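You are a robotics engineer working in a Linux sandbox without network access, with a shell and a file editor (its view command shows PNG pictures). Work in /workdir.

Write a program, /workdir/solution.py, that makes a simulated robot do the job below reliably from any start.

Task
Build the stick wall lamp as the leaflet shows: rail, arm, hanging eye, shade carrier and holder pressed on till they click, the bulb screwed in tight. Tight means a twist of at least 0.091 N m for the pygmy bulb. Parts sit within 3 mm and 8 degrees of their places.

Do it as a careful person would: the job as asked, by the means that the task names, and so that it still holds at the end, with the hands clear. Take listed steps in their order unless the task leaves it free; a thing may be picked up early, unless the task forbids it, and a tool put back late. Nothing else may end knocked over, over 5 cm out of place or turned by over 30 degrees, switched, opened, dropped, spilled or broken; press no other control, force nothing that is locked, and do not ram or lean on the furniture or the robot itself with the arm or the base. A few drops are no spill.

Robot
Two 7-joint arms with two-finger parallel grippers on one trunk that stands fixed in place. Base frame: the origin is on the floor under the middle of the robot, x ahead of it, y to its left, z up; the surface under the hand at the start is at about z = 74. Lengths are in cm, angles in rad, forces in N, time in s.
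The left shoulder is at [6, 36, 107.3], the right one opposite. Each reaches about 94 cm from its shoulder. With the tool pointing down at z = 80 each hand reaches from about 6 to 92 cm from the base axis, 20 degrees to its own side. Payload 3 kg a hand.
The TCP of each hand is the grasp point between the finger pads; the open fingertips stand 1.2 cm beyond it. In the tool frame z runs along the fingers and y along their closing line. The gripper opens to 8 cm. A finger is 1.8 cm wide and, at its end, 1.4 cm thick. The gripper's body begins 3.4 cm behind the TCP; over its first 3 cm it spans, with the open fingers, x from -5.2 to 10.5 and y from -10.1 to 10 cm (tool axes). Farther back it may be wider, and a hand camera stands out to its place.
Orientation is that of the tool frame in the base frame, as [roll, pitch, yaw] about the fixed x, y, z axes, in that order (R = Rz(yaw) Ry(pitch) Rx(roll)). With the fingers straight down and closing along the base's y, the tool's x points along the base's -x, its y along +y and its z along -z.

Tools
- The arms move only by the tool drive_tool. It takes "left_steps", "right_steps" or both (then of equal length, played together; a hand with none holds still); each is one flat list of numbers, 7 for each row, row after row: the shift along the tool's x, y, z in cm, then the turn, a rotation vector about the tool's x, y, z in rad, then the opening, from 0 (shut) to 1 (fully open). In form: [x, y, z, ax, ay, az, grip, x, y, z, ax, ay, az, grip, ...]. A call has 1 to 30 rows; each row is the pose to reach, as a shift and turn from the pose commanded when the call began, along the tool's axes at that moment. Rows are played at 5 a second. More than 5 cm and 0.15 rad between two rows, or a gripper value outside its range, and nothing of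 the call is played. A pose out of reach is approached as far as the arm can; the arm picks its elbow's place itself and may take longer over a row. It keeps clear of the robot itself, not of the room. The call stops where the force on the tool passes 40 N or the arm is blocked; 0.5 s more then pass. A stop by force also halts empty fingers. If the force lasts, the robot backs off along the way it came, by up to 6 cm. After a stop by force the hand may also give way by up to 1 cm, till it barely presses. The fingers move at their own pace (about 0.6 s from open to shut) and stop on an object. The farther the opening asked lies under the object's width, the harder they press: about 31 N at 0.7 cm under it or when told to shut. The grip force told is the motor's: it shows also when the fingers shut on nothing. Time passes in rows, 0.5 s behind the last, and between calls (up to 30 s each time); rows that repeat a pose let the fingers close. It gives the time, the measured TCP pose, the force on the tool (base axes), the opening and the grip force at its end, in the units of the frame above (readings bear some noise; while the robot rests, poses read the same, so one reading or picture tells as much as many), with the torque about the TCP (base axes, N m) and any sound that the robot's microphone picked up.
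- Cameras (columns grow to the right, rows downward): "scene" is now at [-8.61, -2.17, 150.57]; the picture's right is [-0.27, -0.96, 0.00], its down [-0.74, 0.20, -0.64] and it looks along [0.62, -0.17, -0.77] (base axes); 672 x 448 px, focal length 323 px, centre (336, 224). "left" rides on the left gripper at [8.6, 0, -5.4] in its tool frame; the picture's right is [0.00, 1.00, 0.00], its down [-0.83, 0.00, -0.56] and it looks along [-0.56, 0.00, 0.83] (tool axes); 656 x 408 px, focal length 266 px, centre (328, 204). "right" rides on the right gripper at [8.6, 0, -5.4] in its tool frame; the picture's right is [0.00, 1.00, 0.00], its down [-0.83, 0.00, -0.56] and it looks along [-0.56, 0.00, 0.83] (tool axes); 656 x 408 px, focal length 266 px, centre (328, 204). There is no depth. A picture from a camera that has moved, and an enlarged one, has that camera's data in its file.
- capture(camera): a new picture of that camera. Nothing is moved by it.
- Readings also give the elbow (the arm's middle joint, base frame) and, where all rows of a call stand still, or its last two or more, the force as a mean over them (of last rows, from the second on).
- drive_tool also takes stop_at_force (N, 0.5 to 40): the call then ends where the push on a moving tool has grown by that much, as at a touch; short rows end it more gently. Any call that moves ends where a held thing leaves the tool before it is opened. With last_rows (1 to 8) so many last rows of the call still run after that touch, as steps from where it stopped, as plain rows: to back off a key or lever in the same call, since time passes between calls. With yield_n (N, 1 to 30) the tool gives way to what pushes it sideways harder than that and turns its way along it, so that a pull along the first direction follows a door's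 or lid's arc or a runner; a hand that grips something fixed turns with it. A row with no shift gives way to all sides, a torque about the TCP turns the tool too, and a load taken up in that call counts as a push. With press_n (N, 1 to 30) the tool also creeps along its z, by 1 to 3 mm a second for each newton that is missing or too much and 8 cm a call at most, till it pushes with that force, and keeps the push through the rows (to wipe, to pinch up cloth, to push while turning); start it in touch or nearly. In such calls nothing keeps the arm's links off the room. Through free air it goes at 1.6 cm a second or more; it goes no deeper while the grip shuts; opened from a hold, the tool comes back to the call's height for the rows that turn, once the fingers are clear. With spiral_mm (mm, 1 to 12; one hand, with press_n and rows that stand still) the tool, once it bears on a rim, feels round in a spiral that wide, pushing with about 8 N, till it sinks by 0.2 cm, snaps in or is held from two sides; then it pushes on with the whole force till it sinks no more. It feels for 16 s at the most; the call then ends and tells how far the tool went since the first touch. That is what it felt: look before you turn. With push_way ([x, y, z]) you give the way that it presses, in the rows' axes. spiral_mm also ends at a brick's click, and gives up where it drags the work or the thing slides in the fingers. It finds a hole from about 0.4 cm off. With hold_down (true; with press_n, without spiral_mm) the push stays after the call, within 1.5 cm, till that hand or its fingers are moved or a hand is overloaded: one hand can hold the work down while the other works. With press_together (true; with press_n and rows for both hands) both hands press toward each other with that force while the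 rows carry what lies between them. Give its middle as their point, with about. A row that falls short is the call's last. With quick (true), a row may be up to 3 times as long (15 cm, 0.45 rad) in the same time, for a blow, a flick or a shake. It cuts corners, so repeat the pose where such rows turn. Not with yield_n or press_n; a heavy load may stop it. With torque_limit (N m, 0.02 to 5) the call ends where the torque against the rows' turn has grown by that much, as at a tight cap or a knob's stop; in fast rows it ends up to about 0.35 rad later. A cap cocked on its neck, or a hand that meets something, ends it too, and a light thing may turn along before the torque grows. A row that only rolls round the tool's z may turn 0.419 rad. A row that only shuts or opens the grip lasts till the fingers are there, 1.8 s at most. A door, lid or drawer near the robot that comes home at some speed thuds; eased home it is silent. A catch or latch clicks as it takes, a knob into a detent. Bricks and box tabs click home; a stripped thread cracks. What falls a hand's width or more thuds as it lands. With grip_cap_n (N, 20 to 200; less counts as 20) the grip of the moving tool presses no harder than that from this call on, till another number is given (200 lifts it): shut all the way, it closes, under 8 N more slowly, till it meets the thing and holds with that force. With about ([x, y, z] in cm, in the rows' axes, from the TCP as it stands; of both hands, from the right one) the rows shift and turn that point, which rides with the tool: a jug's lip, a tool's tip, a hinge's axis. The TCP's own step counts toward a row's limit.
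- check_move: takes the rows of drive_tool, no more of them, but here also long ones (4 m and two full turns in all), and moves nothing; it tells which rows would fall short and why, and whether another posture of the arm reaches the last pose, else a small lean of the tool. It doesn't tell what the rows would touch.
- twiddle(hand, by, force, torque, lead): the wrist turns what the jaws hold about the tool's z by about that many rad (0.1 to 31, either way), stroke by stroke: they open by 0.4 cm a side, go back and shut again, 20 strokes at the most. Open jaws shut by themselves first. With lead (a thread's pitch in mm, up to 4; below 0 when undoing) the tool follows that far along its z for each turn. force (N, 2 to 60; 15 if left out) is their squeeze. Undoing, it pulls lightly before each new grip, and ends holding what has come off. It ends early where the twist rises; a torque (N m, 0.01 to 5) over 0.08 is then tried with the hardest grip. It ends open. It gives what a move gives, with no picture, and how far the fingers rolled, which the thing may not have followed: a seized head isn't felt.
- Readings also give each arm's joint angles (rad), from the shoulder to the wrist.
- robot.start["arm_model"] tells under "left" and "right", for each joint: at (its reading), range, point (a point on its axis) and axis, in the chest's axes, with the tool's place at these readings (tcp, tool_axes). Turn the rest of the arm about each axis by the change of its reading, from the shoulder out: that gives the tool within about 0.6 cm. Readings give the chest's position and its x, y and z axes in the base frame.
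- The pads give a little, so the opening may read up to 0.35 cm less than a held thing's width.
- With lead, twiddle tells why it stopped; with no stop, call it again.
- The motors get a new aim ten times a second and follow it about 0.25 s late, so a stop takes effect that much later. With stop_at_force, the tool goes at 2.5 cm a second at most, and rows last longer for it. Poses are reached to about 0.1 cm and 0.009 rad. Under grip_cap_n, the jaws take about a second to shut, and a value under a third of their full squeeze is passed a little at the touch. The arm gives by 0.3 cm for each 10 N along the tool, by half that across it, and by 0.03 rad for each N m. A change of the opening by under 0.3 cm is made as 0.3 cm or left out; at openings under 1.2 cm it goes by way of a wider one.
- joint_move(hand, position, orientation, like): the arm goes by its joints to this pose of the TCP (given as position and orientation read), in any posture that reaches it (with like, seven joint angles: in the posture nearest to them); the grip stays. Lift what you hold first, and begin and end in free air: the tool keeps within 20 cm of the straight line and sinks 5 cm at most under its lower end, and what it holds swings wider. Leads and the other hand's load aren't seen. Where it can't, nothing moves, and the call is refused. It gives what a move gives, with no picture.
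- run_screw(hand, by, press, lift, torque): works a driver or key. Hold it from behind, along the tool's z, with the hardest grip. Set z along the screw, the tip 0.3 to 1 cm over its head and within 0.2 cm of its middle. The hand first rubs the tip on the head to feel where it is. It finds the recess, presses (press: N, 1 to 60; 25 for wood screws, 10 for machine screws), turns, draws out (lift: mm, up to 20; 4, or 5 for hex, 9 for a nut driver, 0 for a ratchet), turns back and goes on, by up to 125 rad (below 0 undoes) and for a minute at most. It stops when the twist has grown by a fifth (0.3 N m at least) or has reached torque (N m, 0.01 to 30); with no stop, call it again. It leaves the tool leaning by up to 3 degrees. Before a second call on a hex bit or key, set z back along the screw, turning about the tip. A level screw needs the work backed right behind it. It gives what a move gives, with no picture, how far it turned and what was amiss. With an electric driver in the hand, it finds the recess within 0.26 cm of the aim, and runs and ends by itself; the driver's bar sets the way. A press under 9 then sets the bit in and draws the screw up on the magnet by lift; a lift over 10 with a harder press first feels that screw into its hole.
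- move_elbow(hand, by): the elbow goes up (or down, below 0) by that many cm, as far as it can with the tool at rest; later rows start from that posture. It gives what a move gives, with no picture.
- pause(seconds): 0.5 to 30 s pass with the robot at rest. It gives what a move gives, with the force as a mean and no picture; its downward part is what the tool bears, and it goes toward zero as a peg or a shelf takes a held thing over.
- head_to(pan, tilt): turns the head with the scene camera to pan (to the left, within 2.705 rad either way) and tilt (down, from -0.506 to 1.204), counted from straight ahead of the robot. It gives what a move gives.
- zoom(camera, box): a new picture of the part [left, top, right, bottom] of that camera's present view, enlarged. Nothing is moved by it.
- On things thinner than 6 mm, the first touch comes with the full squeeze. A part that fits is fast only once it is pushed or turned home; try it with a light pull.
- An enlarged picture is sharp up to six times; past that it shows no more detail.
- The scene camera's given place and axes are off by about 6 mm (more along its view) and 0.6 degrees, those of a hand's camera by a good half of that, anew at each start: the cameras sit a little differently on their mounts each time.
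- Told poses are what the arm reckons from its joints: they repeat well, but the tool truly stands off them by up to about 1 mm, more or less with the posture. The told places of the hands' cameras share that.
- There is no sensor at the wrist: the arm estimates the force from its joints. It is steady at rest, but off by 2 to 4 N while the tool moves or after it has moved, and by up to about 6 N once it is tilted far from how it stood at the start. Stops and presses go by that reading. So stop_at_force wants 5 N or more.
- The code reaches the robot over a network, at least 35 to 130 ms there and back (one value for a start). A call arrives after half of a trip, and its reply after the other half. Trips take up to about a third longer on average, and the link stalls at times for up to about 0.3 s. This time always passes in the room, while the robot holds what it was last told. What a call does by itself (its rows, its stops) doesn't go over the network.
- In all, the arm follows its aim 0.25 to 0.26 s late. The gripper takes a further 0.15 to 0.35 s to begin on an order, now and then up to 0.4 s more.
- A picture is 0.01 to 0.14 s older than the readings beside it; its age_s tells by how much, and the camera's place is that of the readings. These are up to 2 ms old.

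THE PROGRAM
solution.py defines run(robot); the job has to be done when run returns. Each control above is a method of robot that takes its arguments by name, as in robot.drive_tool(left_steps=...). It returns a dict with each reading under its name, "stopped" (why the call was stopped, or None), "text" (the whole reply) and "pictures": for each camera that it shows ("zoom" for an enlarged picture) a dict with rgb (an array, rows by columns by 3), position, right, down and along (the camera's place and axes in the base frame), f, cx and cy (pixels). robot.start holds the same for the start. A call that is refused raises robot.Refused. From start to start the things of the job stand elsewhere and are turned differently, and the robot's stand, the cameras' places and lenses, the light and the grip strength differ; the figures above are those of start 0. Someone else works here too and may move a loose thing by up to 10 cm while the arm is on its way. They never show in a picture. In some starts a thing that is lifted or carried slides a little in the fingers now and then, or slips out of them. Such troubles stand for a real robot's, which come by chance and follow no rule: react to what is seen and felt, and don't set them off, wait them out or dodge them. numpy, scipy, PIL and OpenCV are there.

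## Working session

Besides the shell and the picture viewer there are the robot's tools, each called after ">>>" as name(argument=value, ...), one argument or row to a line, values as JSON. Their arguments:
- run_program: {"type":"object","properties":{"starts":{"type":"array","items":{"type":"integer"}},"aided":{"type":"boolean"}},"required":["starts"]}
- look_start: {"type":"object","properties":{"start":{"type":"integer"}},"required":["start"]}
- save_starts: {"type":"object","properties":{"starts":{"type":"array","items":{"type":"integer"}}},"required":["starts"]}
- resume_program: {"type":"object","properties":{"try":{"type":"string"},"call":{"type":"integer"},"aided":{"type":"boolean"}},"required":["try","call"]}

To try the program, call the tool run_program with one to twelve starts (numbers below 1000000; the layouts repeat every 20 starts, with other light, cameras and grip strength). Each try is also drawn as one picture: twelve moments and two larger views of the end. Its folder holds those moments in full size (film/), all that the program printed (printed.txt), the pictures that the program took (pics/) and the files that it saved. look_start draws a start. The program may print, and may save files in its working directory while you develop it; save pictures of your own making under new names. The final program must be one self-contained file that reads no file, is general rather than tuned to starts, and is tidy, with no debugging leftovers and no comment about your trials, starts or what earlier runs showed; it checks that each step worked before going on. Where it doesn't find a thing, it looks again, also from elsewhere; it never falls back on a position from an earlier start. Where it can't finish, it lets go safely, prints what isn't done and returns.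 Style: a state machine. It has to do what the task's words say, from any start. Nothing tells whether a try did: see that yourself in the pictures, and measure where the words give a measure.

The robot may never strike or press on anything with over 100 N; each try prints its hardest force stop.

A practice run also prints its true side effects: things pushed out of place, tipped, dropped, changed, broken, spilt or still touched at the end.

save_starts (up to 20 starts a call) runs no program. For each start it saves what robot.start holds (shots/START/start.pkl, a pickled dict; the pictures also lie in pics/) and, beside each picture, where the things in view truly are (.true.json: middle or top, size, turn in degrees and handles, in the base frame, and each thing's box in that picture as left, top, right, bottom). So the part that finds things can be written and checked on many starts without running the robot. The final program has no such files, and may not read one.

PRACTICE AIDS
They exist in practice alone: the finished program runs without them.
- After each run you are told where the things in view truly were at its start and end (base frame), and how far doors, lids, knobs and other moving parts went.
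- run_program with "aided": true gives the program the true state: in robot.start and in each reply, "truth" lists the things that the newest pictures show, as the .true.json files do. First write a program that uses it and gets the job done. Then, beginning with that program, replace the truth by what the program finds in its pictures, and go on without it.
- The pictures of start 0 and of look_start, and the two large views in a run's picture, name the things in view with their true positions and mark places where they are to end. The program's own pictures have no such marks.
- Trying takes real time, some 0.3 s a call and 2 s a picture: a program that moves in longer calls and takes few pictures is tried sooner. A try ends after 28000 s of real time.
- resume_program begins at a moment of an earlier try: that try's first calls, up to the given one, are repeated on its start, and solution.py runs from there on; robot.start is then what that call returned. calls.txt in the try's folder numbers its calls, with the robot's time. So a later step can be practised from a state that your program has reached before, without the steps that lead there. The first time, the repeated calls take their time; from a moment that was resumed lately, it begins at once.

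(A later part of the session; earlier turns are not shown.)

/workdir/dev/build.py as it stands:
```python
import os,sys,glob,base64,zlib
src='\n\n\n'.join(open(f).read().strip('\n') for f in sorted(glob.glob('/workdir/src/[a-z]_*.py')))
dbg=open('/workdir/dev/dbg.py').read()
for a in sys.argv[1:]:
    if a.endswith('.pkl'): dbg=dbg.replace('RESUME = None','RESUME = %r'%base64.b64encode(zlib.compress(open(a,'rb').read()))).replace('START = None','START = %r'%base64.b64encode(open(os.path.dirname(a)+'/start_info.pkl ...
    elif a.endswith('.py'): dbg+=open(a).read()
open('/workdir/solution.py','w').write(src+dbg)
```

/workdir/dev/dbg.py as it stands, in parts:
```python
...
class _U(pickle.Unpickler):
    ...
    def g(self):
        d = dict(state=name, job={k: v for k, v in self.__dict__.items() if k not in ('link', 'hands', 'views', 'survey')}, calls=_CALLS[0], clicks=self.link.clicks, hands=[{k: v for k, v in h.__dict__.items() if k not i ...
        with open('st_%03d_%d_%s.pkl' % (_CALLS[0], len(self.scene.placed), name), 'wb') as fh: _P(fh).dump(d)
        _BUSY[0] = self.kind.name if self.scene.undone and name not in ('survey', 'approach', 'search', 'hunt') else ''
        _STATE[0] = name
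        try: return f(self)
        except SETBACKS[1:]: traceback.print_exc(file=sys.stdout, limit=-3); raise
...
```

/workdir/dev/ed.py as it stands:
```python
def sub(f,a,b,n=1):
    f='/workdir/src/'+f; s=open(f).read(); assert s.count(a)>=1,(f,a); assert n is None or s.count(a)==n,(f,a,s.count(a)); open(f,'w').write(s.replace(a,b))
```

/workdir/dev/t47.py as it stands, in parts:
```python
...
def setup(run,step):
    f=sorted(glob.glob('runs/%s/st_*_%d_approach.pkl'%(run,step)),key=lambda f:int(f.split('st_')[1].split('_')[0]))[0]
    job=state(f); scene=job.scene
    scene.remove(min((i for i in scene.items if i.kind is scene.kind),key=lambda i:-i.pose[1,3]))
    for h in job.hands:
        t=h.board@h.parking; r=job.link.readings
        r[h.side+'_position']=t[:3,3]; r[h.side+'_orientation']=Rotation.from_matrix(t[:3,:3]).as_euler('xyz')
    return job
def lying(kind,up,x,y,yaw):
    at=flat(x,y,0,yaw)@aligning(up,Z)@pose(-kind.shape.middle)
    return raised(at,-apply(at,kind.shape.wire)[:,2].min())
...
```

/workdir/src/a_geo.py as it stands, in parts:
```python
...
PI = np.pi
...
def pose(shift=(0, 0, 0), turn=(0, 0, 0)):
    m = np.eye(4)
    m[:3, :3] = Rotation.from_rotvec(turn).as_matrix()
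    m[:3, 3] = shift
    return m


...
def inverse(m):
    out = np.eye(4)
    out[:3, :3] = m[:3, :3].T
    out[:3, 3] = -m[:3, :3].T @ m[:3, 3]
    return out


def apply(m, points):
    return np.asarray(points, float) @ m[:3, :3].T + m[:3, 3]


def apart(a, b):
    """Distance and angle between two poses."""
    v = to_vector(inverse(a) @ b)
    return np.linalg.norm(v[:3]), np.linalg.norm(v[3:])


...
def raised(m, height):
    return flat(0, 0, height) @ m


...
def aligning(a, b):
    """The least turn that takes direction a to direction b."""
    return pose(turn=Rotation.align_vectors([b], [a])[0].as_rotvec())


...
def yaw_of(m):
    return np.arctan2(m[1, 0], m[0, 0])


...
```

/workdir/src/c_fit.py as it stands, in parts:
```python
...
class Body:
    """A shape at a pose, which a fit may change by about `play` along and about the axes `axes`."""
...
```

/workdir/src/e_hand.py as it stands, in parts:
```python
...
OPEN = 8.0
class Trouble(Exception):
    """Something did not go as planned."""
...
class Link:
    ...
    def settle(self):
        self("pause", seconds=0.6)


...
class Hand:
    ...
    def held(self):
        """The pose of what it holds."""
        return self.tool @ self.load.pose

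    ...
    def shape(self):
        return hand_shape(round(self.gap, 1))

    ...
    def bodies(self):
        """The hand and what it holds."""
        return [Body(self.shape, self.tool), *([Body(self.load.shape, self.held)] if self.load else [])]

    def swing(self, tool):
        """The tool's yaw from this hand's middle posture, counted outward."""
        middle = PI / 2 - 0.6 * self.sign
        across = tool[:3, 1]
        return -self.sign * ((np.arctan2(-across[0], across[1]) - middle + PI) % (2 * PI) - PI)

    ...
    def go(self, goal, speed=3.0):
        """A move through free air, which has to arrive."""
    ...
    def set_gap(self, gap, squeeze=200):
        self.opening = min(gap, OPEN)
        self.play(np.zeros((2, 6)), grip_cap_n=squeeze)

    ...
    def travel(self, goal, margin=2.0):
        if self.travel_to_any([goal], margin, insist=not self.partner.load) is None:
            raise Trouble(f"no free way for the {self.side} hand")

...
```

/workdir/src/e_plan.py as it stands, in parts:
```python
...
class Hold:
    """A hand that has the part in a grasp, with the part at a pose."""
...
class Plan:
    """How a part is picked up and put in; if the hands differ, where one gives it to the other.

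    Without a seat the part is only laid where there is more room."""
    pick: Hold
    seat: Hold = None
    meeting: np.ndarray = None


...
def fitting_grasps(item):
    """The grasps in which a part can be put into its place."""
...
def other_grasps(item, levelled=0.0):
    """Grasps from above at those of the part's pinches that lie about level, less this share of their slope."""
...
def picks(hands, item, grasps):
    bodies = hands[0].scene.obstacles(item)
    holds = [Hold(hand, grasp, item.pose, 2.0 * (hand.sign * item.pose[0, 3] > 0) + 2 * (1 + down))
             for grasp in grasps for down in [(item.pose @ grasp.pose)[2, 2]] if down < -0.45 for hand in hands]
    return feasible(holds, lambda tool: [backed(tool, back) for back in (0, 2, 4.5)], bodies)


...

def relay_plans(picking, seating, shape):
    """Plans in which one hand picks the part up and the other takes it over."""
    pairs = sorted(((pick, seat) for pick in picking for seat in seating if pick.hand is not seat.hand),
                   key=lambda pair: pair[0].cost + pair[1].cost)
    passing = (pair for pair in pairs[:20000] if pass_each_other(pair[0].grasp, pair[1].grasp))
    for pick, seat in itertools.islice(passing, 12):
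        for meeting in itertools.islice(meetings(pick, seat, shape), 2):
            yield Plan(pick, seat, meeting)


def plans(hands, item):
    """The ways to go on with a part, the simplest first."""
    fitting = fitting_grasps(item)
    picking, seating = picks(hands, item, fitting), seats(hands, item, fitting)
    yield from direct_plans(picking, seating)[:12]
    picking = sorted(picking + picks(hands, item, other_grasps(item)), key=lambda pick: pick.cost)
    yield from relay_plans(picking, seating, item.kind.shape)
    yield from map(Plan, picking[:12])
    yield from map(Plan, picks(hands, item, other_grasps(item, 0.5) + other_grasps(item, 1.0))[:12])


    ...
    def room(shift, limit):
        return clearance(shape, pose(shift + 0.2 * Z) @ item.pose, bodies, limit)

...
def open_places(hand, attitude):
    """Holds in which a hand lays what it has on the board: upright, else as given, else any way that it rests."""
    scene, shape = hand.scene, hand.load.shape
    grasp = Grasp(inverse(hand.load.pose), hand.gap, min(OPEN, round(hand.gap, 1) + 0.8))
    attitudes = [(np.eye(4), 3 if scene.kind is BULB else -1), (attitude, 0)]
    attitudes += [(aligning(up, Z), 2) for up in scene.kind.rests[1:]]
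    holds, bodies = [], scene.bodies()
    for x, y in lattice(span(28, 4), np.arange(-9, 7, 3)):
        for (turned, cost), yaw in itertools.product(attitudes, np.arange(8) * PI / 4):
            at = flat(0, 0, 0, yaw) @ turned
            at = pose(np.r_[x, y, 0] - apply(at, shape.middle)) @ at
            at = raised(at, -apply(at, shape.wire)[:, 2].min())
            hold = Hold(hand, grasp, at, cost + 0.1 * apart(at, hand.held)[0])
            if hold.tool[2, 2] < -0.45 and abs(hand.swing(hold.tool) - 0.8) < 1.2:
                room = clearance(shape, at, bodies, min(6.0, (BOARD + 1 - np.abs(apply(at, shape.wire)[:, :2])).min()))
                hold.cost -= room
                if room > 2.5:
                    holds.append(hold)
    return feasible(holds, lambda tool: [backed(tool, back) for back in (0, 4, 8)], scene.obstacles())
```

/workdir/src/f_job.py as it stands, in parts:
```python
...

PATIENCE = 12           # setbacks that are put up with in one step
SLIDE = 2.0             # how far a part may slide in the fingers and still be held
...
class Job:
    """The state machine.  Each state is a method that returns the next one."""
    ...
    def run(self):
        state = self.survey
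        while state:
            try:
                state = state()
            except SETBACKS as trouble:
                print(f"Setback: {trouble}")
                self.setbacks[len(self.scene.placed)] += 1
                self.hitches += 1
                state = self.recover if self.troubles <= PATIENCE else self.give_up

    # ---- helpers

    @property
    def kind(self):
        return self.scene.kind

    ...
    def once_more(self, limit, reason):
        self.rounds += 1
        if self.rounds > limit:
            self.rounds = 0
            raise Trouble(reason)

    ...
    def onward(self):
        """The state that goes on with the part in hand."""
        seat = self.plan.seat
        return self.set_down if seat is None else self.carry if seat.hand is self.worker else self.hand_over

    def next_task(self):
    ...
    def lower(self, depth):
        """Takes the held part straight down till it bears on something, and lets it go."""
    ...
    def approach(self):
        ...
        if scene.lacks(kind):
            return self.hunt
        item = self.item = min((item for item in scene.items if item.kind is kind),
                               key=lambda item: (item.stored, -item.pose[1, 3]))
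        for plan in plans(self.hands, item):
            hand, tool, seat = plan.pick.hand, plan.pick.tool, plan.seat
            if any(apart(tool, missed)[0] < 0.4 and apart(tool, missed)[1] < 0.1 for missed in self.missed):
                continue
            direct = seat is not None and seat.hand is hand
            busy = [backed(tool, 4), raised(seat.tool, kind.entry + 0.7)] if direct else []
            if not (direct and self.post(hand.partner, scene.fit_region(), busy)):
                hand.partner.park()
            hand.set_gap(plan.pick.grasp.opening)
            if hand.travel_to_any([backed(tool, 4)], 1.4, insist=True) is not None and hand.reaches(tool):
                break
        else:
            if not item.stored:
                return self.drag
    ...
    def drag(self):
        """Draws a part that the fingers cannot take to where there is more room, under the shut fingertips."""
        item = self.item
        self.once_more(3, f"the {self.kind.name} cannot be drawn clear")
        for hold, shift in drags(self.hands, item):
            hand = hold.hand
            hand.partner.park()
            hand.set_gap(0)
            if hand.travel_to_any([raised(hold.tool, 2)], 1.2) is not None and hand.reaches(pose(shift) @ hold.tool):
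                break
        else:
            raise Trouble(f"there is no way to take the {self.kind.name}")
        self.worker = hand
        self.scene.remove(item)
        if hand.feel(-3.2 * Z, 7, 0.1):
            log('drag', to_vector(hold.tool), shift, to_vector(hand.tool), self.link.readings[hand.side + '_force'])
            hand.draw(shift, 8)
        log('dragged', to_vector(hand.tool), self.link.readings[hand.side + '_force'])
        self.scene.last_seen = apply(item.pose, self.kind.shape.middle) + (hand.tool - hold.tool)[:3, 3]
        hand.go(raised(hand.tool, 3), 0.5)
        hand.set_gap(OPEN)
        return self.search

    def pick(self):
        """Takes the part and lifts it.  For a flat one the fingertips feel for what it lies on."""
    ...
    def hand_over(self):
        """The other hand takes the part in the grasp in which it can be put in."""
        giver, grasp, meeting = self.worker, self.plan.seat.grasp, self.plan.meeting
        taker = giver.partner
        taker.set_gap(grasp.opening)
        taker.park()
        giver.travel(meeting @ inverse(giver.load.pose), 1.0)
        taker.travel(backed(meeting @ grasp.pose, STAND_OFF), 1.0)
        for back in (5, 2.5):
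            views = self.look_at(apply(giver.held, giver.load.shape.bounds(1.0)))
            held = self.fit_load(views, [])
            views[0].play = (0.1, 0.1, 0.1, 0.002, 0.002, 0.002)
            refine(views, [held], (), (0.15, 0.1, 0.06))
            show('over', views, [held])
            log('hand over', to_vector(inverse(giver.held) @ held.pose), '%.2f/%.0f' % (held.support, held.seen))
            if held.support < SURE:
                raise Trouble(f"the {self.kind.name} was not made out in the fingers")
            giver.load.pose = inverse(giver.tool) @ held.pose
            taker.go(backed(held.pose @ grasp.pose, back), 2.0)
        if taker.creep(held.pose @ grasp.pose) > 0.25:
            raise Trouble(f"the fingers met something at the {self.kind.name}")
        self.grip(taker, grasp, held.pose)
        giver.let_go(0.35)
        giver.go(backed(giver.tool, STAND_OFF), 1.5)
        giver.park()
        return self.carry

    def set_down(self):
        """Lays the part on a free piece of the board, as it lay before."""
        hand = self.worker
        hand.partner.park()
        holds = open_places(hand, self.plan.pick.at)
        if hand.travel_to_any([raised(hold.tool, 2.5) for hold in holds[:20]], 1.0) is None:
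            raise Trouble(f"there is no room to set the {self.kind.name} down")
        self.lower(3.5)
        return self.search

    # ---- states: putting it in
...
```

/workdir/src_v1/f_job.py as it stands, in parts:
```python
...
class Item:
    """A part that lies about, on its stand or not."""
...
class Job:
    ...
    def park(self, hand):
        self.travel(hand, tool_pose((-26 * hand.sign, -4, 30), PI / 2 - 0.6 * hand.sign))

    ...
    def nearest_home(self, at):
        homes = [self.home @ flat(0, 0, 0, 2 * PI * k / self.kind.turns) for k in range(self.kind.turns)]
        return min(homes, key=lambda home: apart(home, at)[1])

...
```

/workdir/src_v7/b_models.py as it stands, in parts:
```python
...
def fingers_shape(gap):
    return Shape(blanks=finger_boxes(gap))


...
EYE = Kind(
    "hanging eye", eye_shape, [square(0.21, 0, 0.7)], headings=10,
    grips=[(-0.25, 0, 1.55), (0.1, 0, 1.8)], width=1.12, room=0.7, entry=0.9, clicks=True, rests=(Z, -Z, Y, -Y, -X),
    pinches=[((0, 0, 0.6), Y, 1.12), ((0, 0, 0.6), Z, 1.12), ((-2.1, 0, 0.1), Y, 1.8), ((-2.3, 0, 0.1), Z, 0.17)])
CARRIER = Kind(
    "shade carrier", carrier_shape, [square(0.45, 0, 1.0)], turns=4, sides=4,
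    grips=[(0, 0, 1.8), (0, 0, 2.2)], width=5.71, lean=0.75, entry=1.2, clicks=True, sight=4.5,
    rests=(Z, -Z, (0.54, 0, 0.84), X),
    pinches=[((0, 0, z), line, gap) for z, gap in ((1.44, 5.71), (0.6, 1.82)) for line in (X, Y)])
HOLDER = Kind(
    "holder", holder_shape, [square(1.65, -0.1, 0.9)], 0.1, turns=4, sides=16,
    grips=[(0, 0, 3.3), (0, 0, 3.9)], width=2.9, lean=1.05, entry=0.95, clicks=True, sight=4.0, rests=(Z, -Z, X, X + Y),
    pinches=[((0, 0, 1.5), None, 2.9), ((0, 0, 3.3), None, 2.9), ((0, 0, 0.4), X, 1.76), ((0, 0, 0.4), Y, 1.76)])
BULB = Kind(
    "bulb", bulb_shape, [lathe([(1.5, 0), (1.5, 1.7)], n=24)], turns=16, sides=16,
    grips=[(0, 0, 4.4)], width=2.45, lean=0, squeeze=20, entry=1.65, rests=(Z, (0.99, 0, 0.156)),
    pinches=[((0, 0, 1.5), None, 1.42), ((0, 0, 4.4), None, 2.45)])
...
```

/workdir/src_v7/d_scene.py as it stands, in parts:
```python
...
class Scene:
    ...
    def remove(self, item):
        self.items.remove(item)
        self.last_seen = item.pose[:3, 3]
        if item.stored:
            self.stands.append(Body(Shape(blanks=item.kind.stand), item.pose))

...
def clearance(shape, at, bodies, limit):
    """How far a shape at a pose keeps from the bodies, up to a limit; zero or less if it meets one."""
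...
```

```bash
cd /workdir && python3 - <<'E'
exec(open('dev/ed.py').read())
sub('e_plan.py','''    Without a seat the part is only laid where there is more room."""
    pick: Hold
    seat: Hold = None
    meeting: np.ndarray = None
''','''    On a detour the part is only laid down, with more room or a better way up."""
    pick: Hold
    seat: Hold
    meeting: np.ndarray = None
    detour: bool = False
''')
sub('e_plan.py','''def relay_plans(picking, seating, shape):''','''def relay_plans(picking, seating, shape, detour=False):''')
sub('e_plan.py','''            yield Plan(pick, seat, meeting)''','''            yield Plan(pick, seat, meeting, detour)''')
sub('e_plan.py','''    yield from map(Plan, picking[:12])
    yield from map(Plan, picks(hands, item, other_grasps(item, 0.5) + other_grasps(item, 1.0))[:12])
''','''    if item.kind is EYE and item.pose[2, 2] < 0.5:      # it is too small to be stood up by one hand
        standing = [Hold(hand, grasp, np.eye(4), grasp.cost) for grasp in fitting for hand in hands]
        yield from relay_plans(picking, standing, item.kind.shape, detour=True)
    levelled = picks(hands, item, other_grasps(item, 0.5) + other_grasps(item, 1.0))
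    yield from (Plan(pick, pick, detour=True) for pick in picking[:12] + levelled[:12])
''')
sub('e_plan.py','''    """Holds in which a hand lays what it has on the board: upright, else as given, else any way that it rests."""
''','''    """Holds in which a hand lays what it has on the board: upright, else as given, else any way that it rests.

    Upright, it had best head as it will on the lamp."""
''')
sub('e_plan.py','''            hold = Hold(hand, grasp, at, cost + 0.1 * apart(at, hand.held)[0])
''','''            heading = min(apart(scene.nearest_home(at), at)[1], PI / 2 + PI * at[2, 2]) if at[2, 2] > 0.99 else 0
            hold = Hold(hand, grasp, at, cost + 0.1 * apart(at, hand.held)[0] + 0.6 * heading)
''')
sub('e_plan.py','''min(apart(scene.nearest_home(at), at)[1], PI / 2 + PI * at[2, 2]) if at[2, 2] > 0.99 else 0''','''apart(scene.nearest_home(at), at)[1] - PI if at[2, 2] > 0.99 else 0''')
sub('f_job.py','''                print(f"Setback: {trouble}")
                self.setbacks[len(self.scene.placed)] += 1
                self.hitches += 1
                state = self.recover if self.troubles <= PATIENCE else self.give_up
''','''                print(f"Setback: {trouble}")
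                self.hitches += 1
                state = self.recover
            if state == self.recover:
                self.setbacks[len(self.scene.placed)] += 1
                state = state if self.troubles <= PATIENCE else self.give_up
''')
sub('f_job.py','''PATIENCE = 12           # setbacks that are put up with in one step''','''PATIENCE = 14           # setbacks and detours that are put up with in one step''')
sub('f_job.py','''        seat = self.plan.seat
        return self.set_down if seat is None else self.carry if seat.hand is self.worker else self.hand_over
''','''        plan = self.plan
        return self.hand_over if plan.seat.hand is not self.worker else self.set_down if plan.detour else self.carry
''')
sub('f_job.py','''            direct = seat is not None and seat.hand is hand
''','''            direct = seat.hand is hand and not plan.detour
''')
sub('f_job.py','''        self.once_more(3, f"the {self.kind.name} cannot be drawn clear")
''','')
sub('f_job.py','''        hand.set_gap(OPEN)
        return self.search
''','''        hand.set_gap(OPEN)
        return self.recover
''')
sub('f_job.py','''        giver.park()
        return self.carry
''','''        giver.park()
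        return self.onward()
''')
sub('f_job.py','''        """Lays the part on a free piece of the board, as it lay before."""''','''        """Lays the part on a free piece of the board, to be taken anew."""''')
sub('f_job.py','''        self.lower(3.5)
        return self.search
''','''        self.lower(3.5)
        return self.recover
''')
E
grep -n "def describe" -A8 dev/dbg.py; grep -n "for name\|_STATE\|setattr" dev/dbg.py
cat > dev/t49.py <<'E'
exec(open('/workdir/dev/t47.py').read().split("def one")[0])
def chain(a):
    run,step,seed=a; rng=np.random.default_rng(seed); job=setup(run,step); scene=job.scene; kind=scene.kind
    up=kind.rests[seed%len(kind.rests)]
    while True:
        at=lying(kind,up,rng.uniform(-33,33) if step>4 else rng.uniform(-33,5),rng.uniform(-12,12),rng.uniform(0,6.3))
        if clearance(kind.shape,at,scene.bodies(),0.3)>0.1: break
    out=[]; first=apply(at,kind.shape.middle); yaw=yaw_of(at)
    for _ in range(5):
        item=Item(kind,at,False); scene.items.append(item); p=next(plans(job.hands,item),None); scene.items.remove(item)
        if p is None: out.append('drag'); break
        out.append(('L' if p.detour else '')+('D' if p.seat.hand is p.pick.hand else 'R'))
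        if not p.detour: break
        h=p.seat.hand; h.load=Body(kind.shape,inverse(p.seat.grasp.pose)); r=job.link.readings
        t=h.board@(p.pick.tool if p.meeting is None else p.meeting@p.seat.grasp.pose); keep=dict(r)
        r[h.side+'_position']=t[:3,3]; r[h.side+'_orientation']=Rotation.from_matrix(t[:3,:3]).as_euler('xyz'); r[h.side+'_finger_gap']=p.seat.grasp.width
        H=open_places(h,p.pick.at); h.load=None; r.update(keep)
        if not H: out.append('noroom'); break
        at=H[0].at; out.append('(%.0f %.0f up%s y%.1f)'%(*apply(at,kind.shape.middle)[:2],at[2,:3].round(1),yaw_of(at)))
    return '%-14s %-20s at %s yaw %.1f: %s'%(kind.name,np.array(up,float),first[:2].round(0),yaw,' '.join(out))
if __name__=='__main__':
    steps=[int(s) for s in sys.argv[1].split(',')]; n=int(sys.argv[2])
    with Pool(2) as p:
        for r in p.imap(chain,[(('062_start97','062_start90')[k%2],s,k) for s in steps for k in range(n)]): print(r,flush=True)
E
time OMP_NUM_THREADS=1 OPENBLAS_NUM_THREADS=1 python3 dev/t49.py 4 30
```

```text
10:def describe(p):
11-    d = lambda h: h and '%s c%.1f lean %.2f sw %.2f w %.2f at %s' % (h.hand.side, h.cost, np.arccos(min(1, -h.tool[2, 2])), h.hand.swing(h.tool), h.grasp.width, h.grasp.pose[:3, 3].round(1))
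12-    return '%s -> %s %s' % (d(p.pick), d(p.seat), '' if p.meeting is None else to_vector(p.meeting).round(1))
13-def _overlay(view, bodies):
14-    im = np.ascontiguousarray(view.rgb.astype(np.uint8))
15-    for b in bodies:
16-        P, px, n, sc, L = visible_edges(view, b, [o for o in bodies if o is not b])
17-        if not len(P): continue
18-        off, cl = nearest_edges(view, px, n, max(1.5, 0.06 * np.median(sc)))
80:        _STATE[0] = name
84:    setattr(Job, name, g)
85:_STATE = ['']
hanging eye    [0. 0. 1.]           at [-9. -6.] yaw 0.3: LD (4 -9 up[0. 0. 1.] y0.0) D
hanging eye    [-0. -0. -1.]        at [-14.  11.] yaw -2.2: R
hanging eye    [0. 1. 0.]           at [-23.  -5.] yaw -1.2: LR (8 -9 up[0. 0. 1.] y3.1) D
hanging eye    [-0. -1. -0.]        at [-30.  -6.] yaw -1.2: LR (0 -9 up[0. 0. 1.] y0.0) D
hanging eye    [-1. -0. -0.]        at [-30.   3.] yaw 2.4: R
hanging eye    [0. 0. 1.]           at [-17. -11.] yaw 0.3: LD (-12 -9 up[0. 0. 1.] y0.0) D
hanging eye    [-0. -0. -1.]        at [-13.  -4.] yaw -0.8: R
hanging eye    [0. 1. 0.]           at [-9. 10.] yaw -1.4: LR (8 -9 up[0. 0. 1.] y3.1) D
hanging eye    [-0. -1. -0.]        at [-21.  12.] yaw 2.0: LR (-8 -9 up[0. 0. 1.] y3.1) LD (-8 -9 up[0. 0. 1.] y3.1) LD (-8 -9 up[0. 0. 1.] y3.1) LD (-8 -9 up[0. 0. 1.] y3.1) LD (-8 -9 up[0. 0. 1.] y3.1)
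hanging eye    [-1. -0. -0.]        at [ 0. -5.] yaw -2.5: R
hanging eye    [0. 0. 1.]           at [ 3. -7.] yaw -1.1: LD (4 -9 up[0. 0. 1.] y0.0) D
hanging eye    [-0. -0. -1.]        at [-28.  -0.] yaw 0.6: R
hanging eye    [0. 1. 0.]           at [-23.  11.] yaw 1.2: LR (-8 -9 up[0. 0. 1.] y3.1) LD (-8 -9 up[0. 0. 1.] y3.1) LD (-8 -9 up[0. 0. 1.] y3.1) LD (-8 -9 up[0. 0. 1.] y3.1) LD (-8 -9 up[0. 0. 1.] y3.1)
hanging eye    [-0. -1. -0.]        at [-23. -10.] yaw -0.3: LD (-28 0 up[ 0. -1.  0.] y-0.3) LR (-8 -9 up[0. 0. 1.] y3.1) LD (-8 -9 up[0. 0. 1.] y3.1) LD (-8 -9 up[0. 0. 1.] y3.1) LD (-8 -9 up[0. 0. 1.] y3.1)
hanging eye    [-1. -0. -0.]        at [-14.  -7.] yaw -2.2: LR (4 -9 up[0. 0. 1.] y0.0) D
hanging eye    [0. 0. 1.]           at [-31.   2.] yaw 0.9: D
hanging eye    [-0. -0. -1.]        at [-11.  -2.] yaw -2.5: R
hanging eye    [0. 1. 0.]           at [-1. -8.] yaw -2.8: LR (8 -9 up[0. 0. 1.] y3.1) D
hanging eye    [-0. -1. -0.]        at [-30.  11.] yaw -2.7: LD (-28 -0 up[ 0. -1.  0.] y-2.7) LR (-8 -9 up[0. 0. 1.] y3.1) LD (-8 -9 up[0. 0. 1.] y3.1) LD (-8 -9 up[0. 0. 1.] y3.1) LD (-8 -9 up[0. 0. 1.] y3.1)
hanging eye    [-1. -0. -0.]        at [-17.  10.] yaw 1.7: R
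hanging eye    [0. 0. 1.]           at [-13.  -2.] yaw 0.5: D
hanging eye    [-0. -0. -1.]        at [-30.   3.] yaw 3.0: drag
hanging eye    [0. 1. 0.]           at [-19.  -7.] yaw 0.6: LR (-8 -9 up[0. 0. 1.] y3.1) LD (-8 -9 up[0. 0. 1.] y3.1) LD (-8 -9 up[0. 0. 1.] y3.1) LD (-8 -9 up[0. 0. 1.] y3.1) LD (-8 -9 up[0. 0. 1.] y3.1)
hanging eye    [-0. -1. -0.]        at [-25.  -7.] yaw -1.8: LR (-8 -9 up[0. 0. 1.] y3.1) LD (-8 -9 up[0. 0. 1.] y3.1) LD (-8 -9 up[0. 0. 1.] y3.1) LD (-8 -9 up[0. 0. 1.] y3.1) LD (-8 -9 up[0. 0. 1.] y3.1)
hanging eye    [-1. -0. -0.]        at [-20.  -2.] yaw -2.7: R
hanging eye    [0. 0. 1.]           at [-27. -12.] yaw 1.4: D
hanging eye    [-0. -0. -1.]        at [-14.  -6.] yaw -2.7: R
hanging eye    [0. 1. 0.]           at [-21.  10.] yaw -1.3: LD (4 -9 up[0. 1. 0.] y-2.9) LR (8 -9 up[0. 0. 1.] y0.0) D
hanging eye    [-0. -1. -0.]        at [-32. -11.] yaw 2.1: LR (-8 -9 up[0. 0. 1.] y3.1) LD (-8 -9 up[0. 0. 1.] y3.1) LD (-8 -9 up[0. 0. 1.] y3.1) LD (-8 -9 up[0. 0. 1.] y3.1) LD (-8 -9 up[0. 0. 1.] y3.1)
hanging eye    [-1. -0. -0.]        at [-31.   0.] yaw -3.0: R
real	0m59.230s
user	1m54.169s
sys	0m0.186s
```

```bash
cd /workdir && python3 - <<'E'
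exec(open('dev/ed.py').read())
sub('e_plan.py','''+ 0.6 * heading)''','''+ heading)''')
sub('e_plan.py','''abs(hand.swing(hold.tool) - 0.8) < 1.2:''','''abs(hand.swing(hold.tool) - 0.9) < 1.8:''')
E
time OMP_NUM_THREADS=1 OPENBLAS_NUM_THREADS=1 python3 dev/t49.py 4 40; time OMP_NUM_THREADS=1 OPENBLAS_NUM_THREADS=1 python3 dev/t49.py 0,7 24
```

```text
hanging eye    [0. 0. 1.]           at [-9. -6.] yaw 0.3: LD (4 -9 up[0. 0. 1.] y0.0) D
hanging eye    [-0. -0. -1.]        at [-14.  11.] yaw -2.2: R
hanging eye    [0. 1. 0.]           at [-23.  -5.] yaw -1.2: LR (8 -9 up[0. 0. 1.] y1.6) D
hanging eye    [-0. -1. -0.]        at [-30.  -6.] yaw -1.2: LR (0 -9 up[0. 0. 1.] y0.0) D
hanging eye    [-1. -0. -0.]        at [-30.   3.] yaw 2.4: R
hanging eye    [0. 0. 1.]           at [-17. -11.] yaw 0.3: LD (-12 -9 up[0. 0. 1.] y0.0) D
hanging eye    [-0. -0. -1.]        at [-13.  -4.] yaw -0.8: R
hanging eye    [0. 1. 0.]           at [-9. 10.] yaw -1.4: LR (8 -9 up[0. 0. 1.] y1.6) D
hanging eye    [-0. -1. -0.]        at [-21.  12.] yaw 2.0: LR (-12 -9 up[0. 0. 1.] y-1.6) D
hanging eye    [-1. -0. -0.]        at [ 0. -5.] yaw -2.5: R
hanging eye    [0. 0. 1.]           at [ 3. -7.] yaw -1.1: LD (4 -9 up[0. 0. 1.] y0.0) D
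hanging eye    [-0. -0. -1.]        at [-28.  -0.] yaw 0.6: R
hanging eye    [0. 1. 0.]           at [-23.  11.] yaw 1.2: LR (-12 -9 up[0. 0. 1.] y-1.6) D
hanging eye    [-0. -1. -0.]        at [-23. -10.] yaw -0.3: LD (-28 0 up[ 0. -1.  0.] y-0.3) LR (-12 -9 up[0. 0. 1.] y-1.6) D
hanging eye    [-1. -0. -0.]        at [-14.  -7.] yaw -2.2: LR (4 -9 up[0. 0. 1.] y0.0) D
hanging eye    [0. 0. 1.]           at [-31.   2.] yaw 0.9: D
hanging eye    [-0. -0. -1.]        at [-11.  -2.] yaw -2.5: R
hanging eye    [0. 1. 0.]           at [-1. -8.] yaw -2.8: LR (8 -9 up[0. 0. 1.] y1.6) D
hanging eye    [-0. -1. -0.]        at [-30.  11.] yaw -2.7: LD (-28 -0 up[ 0. -1.  0.] y-2.7) LR (-12 -9 up[0. 0. 1.] y-1.6) D
hanging eye    [-1. -0. -0.]        at [-17.  10.] yaw 1.7: R
hanging eye    [0. 0. 1.]           at [-13.  -2.] yaw 0.5: D
hanging eye    [-0. -0. -1.]        at [-30.   3.] yaw 3.0: drag
hanging eye    [0. 1. 0.]           at [-19.  -7.] yaw 0.6: LR (-12 -9 up[0. 0. 1.] y-1.6) D
hanging eye    [-0. -1. -0.]        at [-25.  -7.] yaw -1.8: LR (-12 -9 up[0. 0. 1.] y-1.6) D
hanging eye    [-1. -0. -0.]        at [-20.  -2.] yaw -2.7: R
hanging eye    [0. 0. 1.]           at [-27. -12.] yaw 1.4: D
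hanging eye    [-0. -0. -1.]        at [-14.  -6.] yaw -2.7: R
hanging eye    [0. 1. 0.]           at [-21.  10.] yaw -1.3: LD (4 -9 up[0. 1. 0.] y-2.9) LR (8 -9 up[0. 0. 1.] y0.0) D
hanging eye    [-0. -1. -0.]        at [-32. -11.] yaw 2.1: LR (-12 -9 up[0. 0. 1.] y-1.6) D
hanging eye    [-1. -0. -0.]        at [-31.   0.] yaw -3.0: R
hanging eye    [0. 0. 1.]           at [-24.  -2.] yaw 0.6: D
hanging eye    [-0. -0. -1.]        at [  1. -10.] yaw 1.1: R
hanging eye    [0. 1. 0.]           at [-27.   2.] yaw 2.4: LR (8 -9 up[0. 0. 1.] y1.6) D
hanging eye    [-0. -1. -0.]        at [-23.   2.] yaw 2.3: LR (-12 -9 up[0. 0. 1.] y-1.6) D
hanging eye    [-1. -0. -0.]        at [-33.   9.] yaw 1.5: R
hanging eye    [0. 0. 1.]           at [  3. -10.] yaw 0.0: D
hanging eye    [-0. -0. -1.]        at [-26.  -2.] yaw 2.5: R
hanging eye    [0. 1. 0.]           at [  4. -10.] yaw 1.2: LR (8 -9 up[0. 0. 1.] y0.0) D
hanging eye    [-0. -1. -0.]        at [-15.  -6.] yaw -1.7: LR (-12 -9 up[0. 0. 1.] y-1.6) D
hanging eye    [-1. -0. -0.]        at [-14.   1.] yaw 0.9: R
rail           [0. 0. 1.]           at [ -0. -11.] yaw -1.7: D
rail           [-0. -0. -1.]        at [-25.  -6.] yaw 1.6: R
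rail           [0. 1. 0.]           at [-23.  -5.] yaw -1.2: LD (-8 -9 up[0. 1. 0.] y-0.4) R
rail           [-0. -1. -0.]        at [-11. -10.] yaw 2.7: R
rail           [0. 0. 1.]           at [-30.   3.] yaw 2.4: LD (-4 -9 up[0. 0. 1.] y0.0) D
rail           [-0. -0. -1.]        at [-17. -11.] yaw -2.8: R
rail           [0. 1. 0.]           at [-28. -11.] yaw -0.9: R
rail           [-0. -1. -0.]        at [-24.  -5.] yaw -0.8: R
rail           [0. 0. 1.]           at [-16.  -3.] yaw 0.7: LD (-4 -9 up[0. 0. 1.] y0.0) D
rail           [-0. -0. -1.]        at [-0. 10.] yaw -3.0: drag
rail           [0. 1. 0.]           at [-13.  -4.] yaw 1.8: R
rail           [-0. -1. -0.]        at [-32.  -8.] yaw -0.4: R
rail           [0. 0. 1.]           at [-23.  11.] yaw 1.2: D
rail           [-0. -0. -1.]        at [-10. -12.] yaw 2.6: R
rail           [0. 1. 0.]           at [ -8. -11.] yaw 1.0: R
rail           [-0. -1. -0.]        at [-12.  11.] yaw 0.1: drag
rail           [0. 0. 1.]           at [-20.   3.] yaw 0.1: LD (-4 -9 up[0. 0. 1.] y0.0) D
rail           [-0. -0. -1.]        at [-1. -8.] yaw 0.4: R
rail           [0. 1. 0.]           at [-30.  11.] yaw -2.7: R
rail           [-0. -1. -0.]        at [ 2. 10.] yaw 2.8: drag
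rail           [0. 0. 1.]           at [-22.  10.] yaw 0.5: drag
rail           [-0. -0. -1.]        at [-30.   3.] yaw 3.0: R
rail           [0. 1. 0.]           at [-15.  -4.] yaw 1.4: R
rail           [-0. -1. -0.]        at [-25.  -7.] yaw -1.8: R
bulb           [0. 0. 1.]           at [ 9. -6.] yaw 0.3: D
bulb           [0.99 0.   0.16]     at [ 1. 11.] yaw 0.9: drag
bulb           [0. 0. 1.]           at [-16.  -5.] yaw -1.2: D
bulb           [0.99 0.   0.16]     at [-27.  -6.] yaw -1.2: R
bulb           [0. 0. 1.]           at [29.  0.] yaw -0.1: LD (24 -3 up[0. 0. 1.] y-0.9) D
bulb           [0.99 0.   0.16]     at [20.  7.] yaw -3.0: LD (8 -9 up[1.  0.  0.2] y0.1) R
bulb           [0. 0. 1.]           at [-8. 12.] yaw -2.3: D
bulb           [0.99 0.   0.16]     at [-18.  -5.] yaw -0.8: R
bulb           [0. 0. 1.]           at [-11.  12.] yaw 2.0: D
bulb           [0.99 0.   0.16]     at [24. -5.] yaw -2.5: R
bulb           [0. 0. 1.]           at [-23.   0.] yaw 0.9: D
bulb           [0.99 0.   0.16]     at [-25.  -0.] yaw -2.5: R
bulb           [0. 0. 1.]           at [-16.  11.] yaw 1.2: D
bulb           [0.99 0.   0.16]     at [24.  9.] yaw -1.2: LD (20 -3 up[1.  0.  0.2] y-0.4) LD (20 -3 up[1.  0.  0.2] y-0.4) LD (20 -3 up[1.  0.  0.2] y-0.4) LD (20 -3 up[1.  0.  0.2] y-0.4) LD (20 -3 up[1.  0.  0.2] y-0.4)
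bulb           [0. 0. 1.]           at [22. -3.] yaw -1.9: D
bulb           [0.99 0.   0.16]     at [13.  8.] yaw 2.2: R
bulb           [0. 0. 1.]           at [25.  8.] yaw 0.3: LD (24 -3 up[0. 0. 1.] y0.3) D
bulb           [0.99 0.   0.16]     at [23. -8.] yaw -2.8: R
bulb           [0. 0. 1.]           at [-28.  11.] yaw -2.7: D
bulb           [0.99 0.   0.16]     at [27. 10.] yaw 2.8: drag
bulb           [0. 0. 1.]           at [-15.  -1.] yaw 0.8: D
bulb           [0.99 0.   0.16]     at [-5. -9.] yaw -0.2: R
bulb           [0. 0. 1.]           at [-9. -7.] yaw 0.6: D
bulb           [0.99 0.   0.16]     at [-25.   4.] yaw -0.9: R
real	0m53.661s
user	1m42.520s
sys	0m0.201s

real	0m51.868s
user	1m33.487s
sys	0m0.202s
```

```bash
cd /workdir && python3 - <<'E'
exec(open('dev/ed.py').read())
sub('e_plan.py','''            heading = apart(scene.nearest_home(at), at)[1] - PI if at[2, 2] > 0.99 else 0
''','''            heading = apart(scene.nearest_home(at), at)[1] if at[2, 2] > 0.99 else max(0, 1.5 - apart(attitude, at)[1])
''')
sub('e_plan.py','''3 if scene.kind is BULB else -1)''','''3 if scene.kind is BULB else -3)''')
sub('e_plan.py','''    Upright, it had best head as it will on the lamp."""''','''    Upright, it had best head as it will on the lamp; lying, another way than it did."""''')
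E
sed -n '/^def open_places/,$p' src/e_plan.py; export OMP_NUM_THREADS=1 OPENBLAS_NUM_THREADS=1; time python3 dev/t49.py 7,4 40 > v/chain1.txt;  grep -c . v/chain1.txt; grep "L\|drag\|noroom" v/chain1.txt | cut -c1-230
```

```text
def open_places(hand, attitude):
    """Holds in which a hand lays what it has on the board: upright, else as given, else any way that it rests.

    Upright, it had best head as it will on the lamp; lying, another way than it did."""
    scene, shape = hand.scene, hand.load.shape
    grasp = Grasp(inverse(hand.load.pose), hand.gap, min(OPEN, round(hand.gap, 1) + 0.8))
    attitudes = [(np.eye(4), 3 if scene.kind is BULB else -3), (attitude, 0)]
    attitudes += [(aligning(up, Z), 2) for up in scene.kind.rests[1:]]
    holds, bodies = [], scene.bodies()
    for x, y in lattice(span(28, 4), np.arange(-9, 7, 3)):
        for (turned, cost), yaw in itertools.product(attitudes, np.arange(8) * PI / 4):
            at = flat(0, 0, 0, yaw) @ turned
            at = pose(np.r_[x, y, 0] - apply(at, shape.middle)) @ at
            at = raised(at, -apply(at, shape.wire)[:, 2].min())
            heading = apart(scene.nearest_home(at), at)[1] if at[2, 2] > 0.99 else max(0, 1.5 - apart(attitude, at)[1])
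            hold = Hold(hand, grasp, at, cost + 0.1 * apart(at, hand.held)[0] + heading)
            if hold.tool[2, 2] < -0.45 and abs(hand.swing(hold.tool) - 0.9) < 1.8:
                room = clearance(shape, at, bodies, min(6.0, (BOARD + 1 - np.abs(apply(at, shape.wire)[:, :2])).min()))
                hold.cost -= room
                if room > 2.5:
                    holds.append(hold)
    return feasible(holds, lambda tool: [backed(tool, back) for back in (0, 4, 8)], scene.obstacles())
80
bulb           [0.99 0.   0.16]     at [ 1. 11.] yaw 0.9: drag
bulb           [0. 0. 1.]           at [29.  0.] yaw -0.1: LD (24 -3 up[0. 0. 1.] y-0.9) D
bulb           [0.99 0.   0.16]     at [20.  7.] yaw -3.0: LD (8 -9 up[1.  0.  0.2] y0.1) R
bulb           [0.99 0.   0.16]     at [24.  9.] yaw -1.2: LD (8 -9 up[1.  0.  0.2] y0.4) R
bulb           [0. 0. 1.]           at [25.  8.] yaw 0.3: LD (24 -3 up[0. 0. 1.] y0.3) D
bulb           [0.99 0.   0.16]     at [27. 10.] yaw 2.8: drag
bulb           [0. 0. 1.]           at [23.  9.] yaw -1.5: LD (24 -3 up[0. 0. 1.] y-1.5) D
hanging eye    [0. 0. 1.]           at [-9. -6.] yaw 0.3: LD (4 -9 up[0. 0. 1.] y0.0) D
hanging eye    [0. 1. 0.]           at [-23.  -5.] yaw -1.2: LR (8 -9 up[0. 0. 1.] y1.6) D
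hanging eye    [-0. -1. -0.]        at [-30.  -6.] yaw -1.2: LR (0 -9 up[0. 0. 1.] y0.0) D
hanging eye    [0. 0. 1.]           at [-17. -11.] yaw 0.3: LD (-12 -9 up[0. 0. 1.] y0.0) D
hanging eye    [0. 1. 0.]           at [-9. 10.] yaw -1.4: LR (8 -9 up[0. 0. 1.] y1.6) D
hanging eye    [-0. -1. -0.]        at [-21.  12.] yaw 2.0: LR (-12 -9 up[0. 0. 1.] y-1.6) D
hanging eye    [0. 0. 1.]           at [ 3. -7.] yaw -1.1: LD (4 -9 up[0. 0. 1.] y0.0) D
hanging eye    [0. 1. 0.]           at [-23.  11.] yaw 1.2: LR (-12 -9 up[0. 0. 1.] y-1.6) D
hanging eye    [-0. -1. -0.]        at [-23. -10.] yaw -0.3: LD (-12 -9 up[ 0. -1.  0.] y1.3) LR (-12 -9 up[0. 0. 1.] y-1.6) D
hanging eye    [-1. -0. -0.]        at [-14.  -7.] yaw -2.2: LR (4 -9 up[0. 0. 1.] y0.0) D
hanging eye    [0. 1. 0.]           at [-1. -8.] yaw -2.8: LR (8 -9 up[0. 0. 1.] y1.6) D
hanging eye    [-0. -1. -0.]        at [-30.  11.] yaw -2.7: LD (-28 -0 up[ 0. -1.  0.] y2.8) LR (-12 -9 up[0. 0. 1.] y-1.6) D
hanging eye    [-0. -0. -1.]        at [-30.   3.] yaw 3.0: drag
hanging eye    [0. 1. 0.]           at [-19.  -7.] yaw 0.6: LR (-12 -9 up[0. 0. 1.] y-1.6) D
hanging eye    [-0. -1. -0.]        at [-25.  -7.] yaw -1.8: LR (-12 -9 up[0. 0. 1.] y-1.6) D
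hanging eye    [0. 1. 0.]           at [-21.  10.] yaw -1.3: LD (4 -9 up[0. 1. 0.] y-2.9) LR (8 -9 up[0. 0. 1.] y0.0) D
hanging eye    [-0. -1. -0.]        at [-32. -11.] yaw 2.1: LR (-12 -9 up[0. 0. 1.] y-1.6) D
hanging eye    [0. 1. 0.]           at [-27.   2.] yaw 2.4: LR (8 -9 up[0. 0. 1.] y1.6) D
hanging eye    [-0. -1. -0.]        at [-23.   2.] yaw 2.3: LR (-12 -9 up[0. 0. 1.] y-1.6) D
hanging eye    [0. 1. 0.]           at [  4. -10.] yaw 1.2: LR (8 -9 up[0. 0. 1.] y0.0) D
hanging eye    [-0. -1. -0.]        at [-15.  -6.] yaw -1.7: LR (-12 -9 up[0. 0. 1.] y-1.6) D
real	1m29.898s
user	2m54.973s
sys	0m0.240s
```

```bash
cd /workdir && export OMP_NUM_THREADS=1 OPENBLAS_NUM_THREADS=1; time timeout 560 python3 dev/t49.py 1,2,3,5,6,8 28 > v/chain2.txt;  grep -c . v/chain2.txt; grep "L\|drag\|noroom" v/chain2.txt | cut -c1-230
```

```text
168
brace          [-0. -1. -0.]        at [-21.  12.] yaw 2.0: drag
brace          [0. 0. 1.]           at [-0. 10.] yaw 0.2: drag
brace          [0.   0.4  0.92]     at [ 2. 10.] yaw 2.8: drag
brace          [-1. -0. -0.]        at [-20.  -2.] yaw -2.7: drag
brace          [-0. -1. -0.]        at [-21.  12.] yaw 2.0: drag
brace          [0. 0. 1.]           at [-0. 10.] yaw 0.2: drag
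brace          [0.   0.4  0.92]     at [ 2. 10.] yaw 2.8: drag
arm            [1. 0. 0.]           at [-22.  10.] yaw 0.5: LD (-8 -9 up[1. 0. 0.] y-0.3) R
shade carrier  [0.54 0.   0.84]     at [-8. 12.] yaw -2.3: drag
shade carrier  [0.54 0.   0.84]     at [-28.  11.] yaw -2.7: drag
shade carrier  [1. 0. 0.]           at [-5. 10.] yaw 1.7: LD (0 -9 up[1. 0. 0.] y-1.4) R
shade carrier  [1. 0. 0.]           at [-12.  10.] yaw -1.3: LD (-8 -9 up[1. 0. 0.] y1.8) D
holder         [1. 0. 0.]           at [-8. 12.] yaw -2.3: drag
holder         [0. 0. 1.]           at [25.  8.] yaw 0.3: LD (24 -3 up[0. 0. 1.] y0.0) D
holder         [1. 0. 0.]           at [-28.  11.] yaw -2.7: LD (-4 -9 up[1. 0. 0.] y-2.7) R
holder         [1. 1. 0.]           at [-5. 10.] yaw 0.9: drag
real	3m3.027s
user	5m55.701s
sys	0m1.009s
```

```bash
cd /workdir && cat > dev/x17.py <<'E'

# ---- practice only: lays the eye on its side, and one part on the table beside the board
PATIENCE = 6
_plans0 = plans
_D = {}
def _pick(hands):
    if 'n' not in _D: _D['n'] = int(abs(hands[0].mount[:3, 3].sum() + hands[0].board[:3, 3].sum()) * 1e4)
    return _D['n']
def plans(hands, item):
    if item.kind is EYE and item.stored:
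        side = 1 if _pick(hands) % 2 else -1
        print('FORCED eye side', side)
        lying = Item(EYE, aligning(side * Y, Z), False)
        ring = [g for g in other_grasps(lying) if g.width < 0.3 and apply(lying.pose @ g.pose, fingers_shape(0.2).wire)[:, 2].min() > -0.7]
        yield from relay_plans(picks(hands, item, fitting_grasps(item)), [Hold(h, g, np.eye(4), g.cost) for g in ring for h in hands], EYE.shape, True)
    yield from _plans0(hands, item)
_carry0 = Job.carry
def _carry(self):
    kind = (BULB, HOLDER, BULB, CARRIER)[_pick(self.hands) // 2 % 4]
    if self.kind is kind and 'table' not in _D:
        _D['table'] = 1; hand = self.worker
        goal = pose(np.r_[(43, -7) - hand.held[:2, 3], 0]) @ hand.tool
        hand.travel(goal, 1.0); hand.go(raised(hand.tool, -hand.held[2, 3] - 1.2), 1.0)
        self.scene.last_seen, hand.load = hand.held[:3, 3], None
        hand.set_gap(hand.gap + 1.0); self.link.settle()
        print('FORCED on the table', kind.name, self.scene.last_seen)
        raise Trouble('dropped on purpose')
    return _carry0(self)
Job.carry = _carry
E
python3 dev/build.py dev/x17.py
```

```text
(no output)
```

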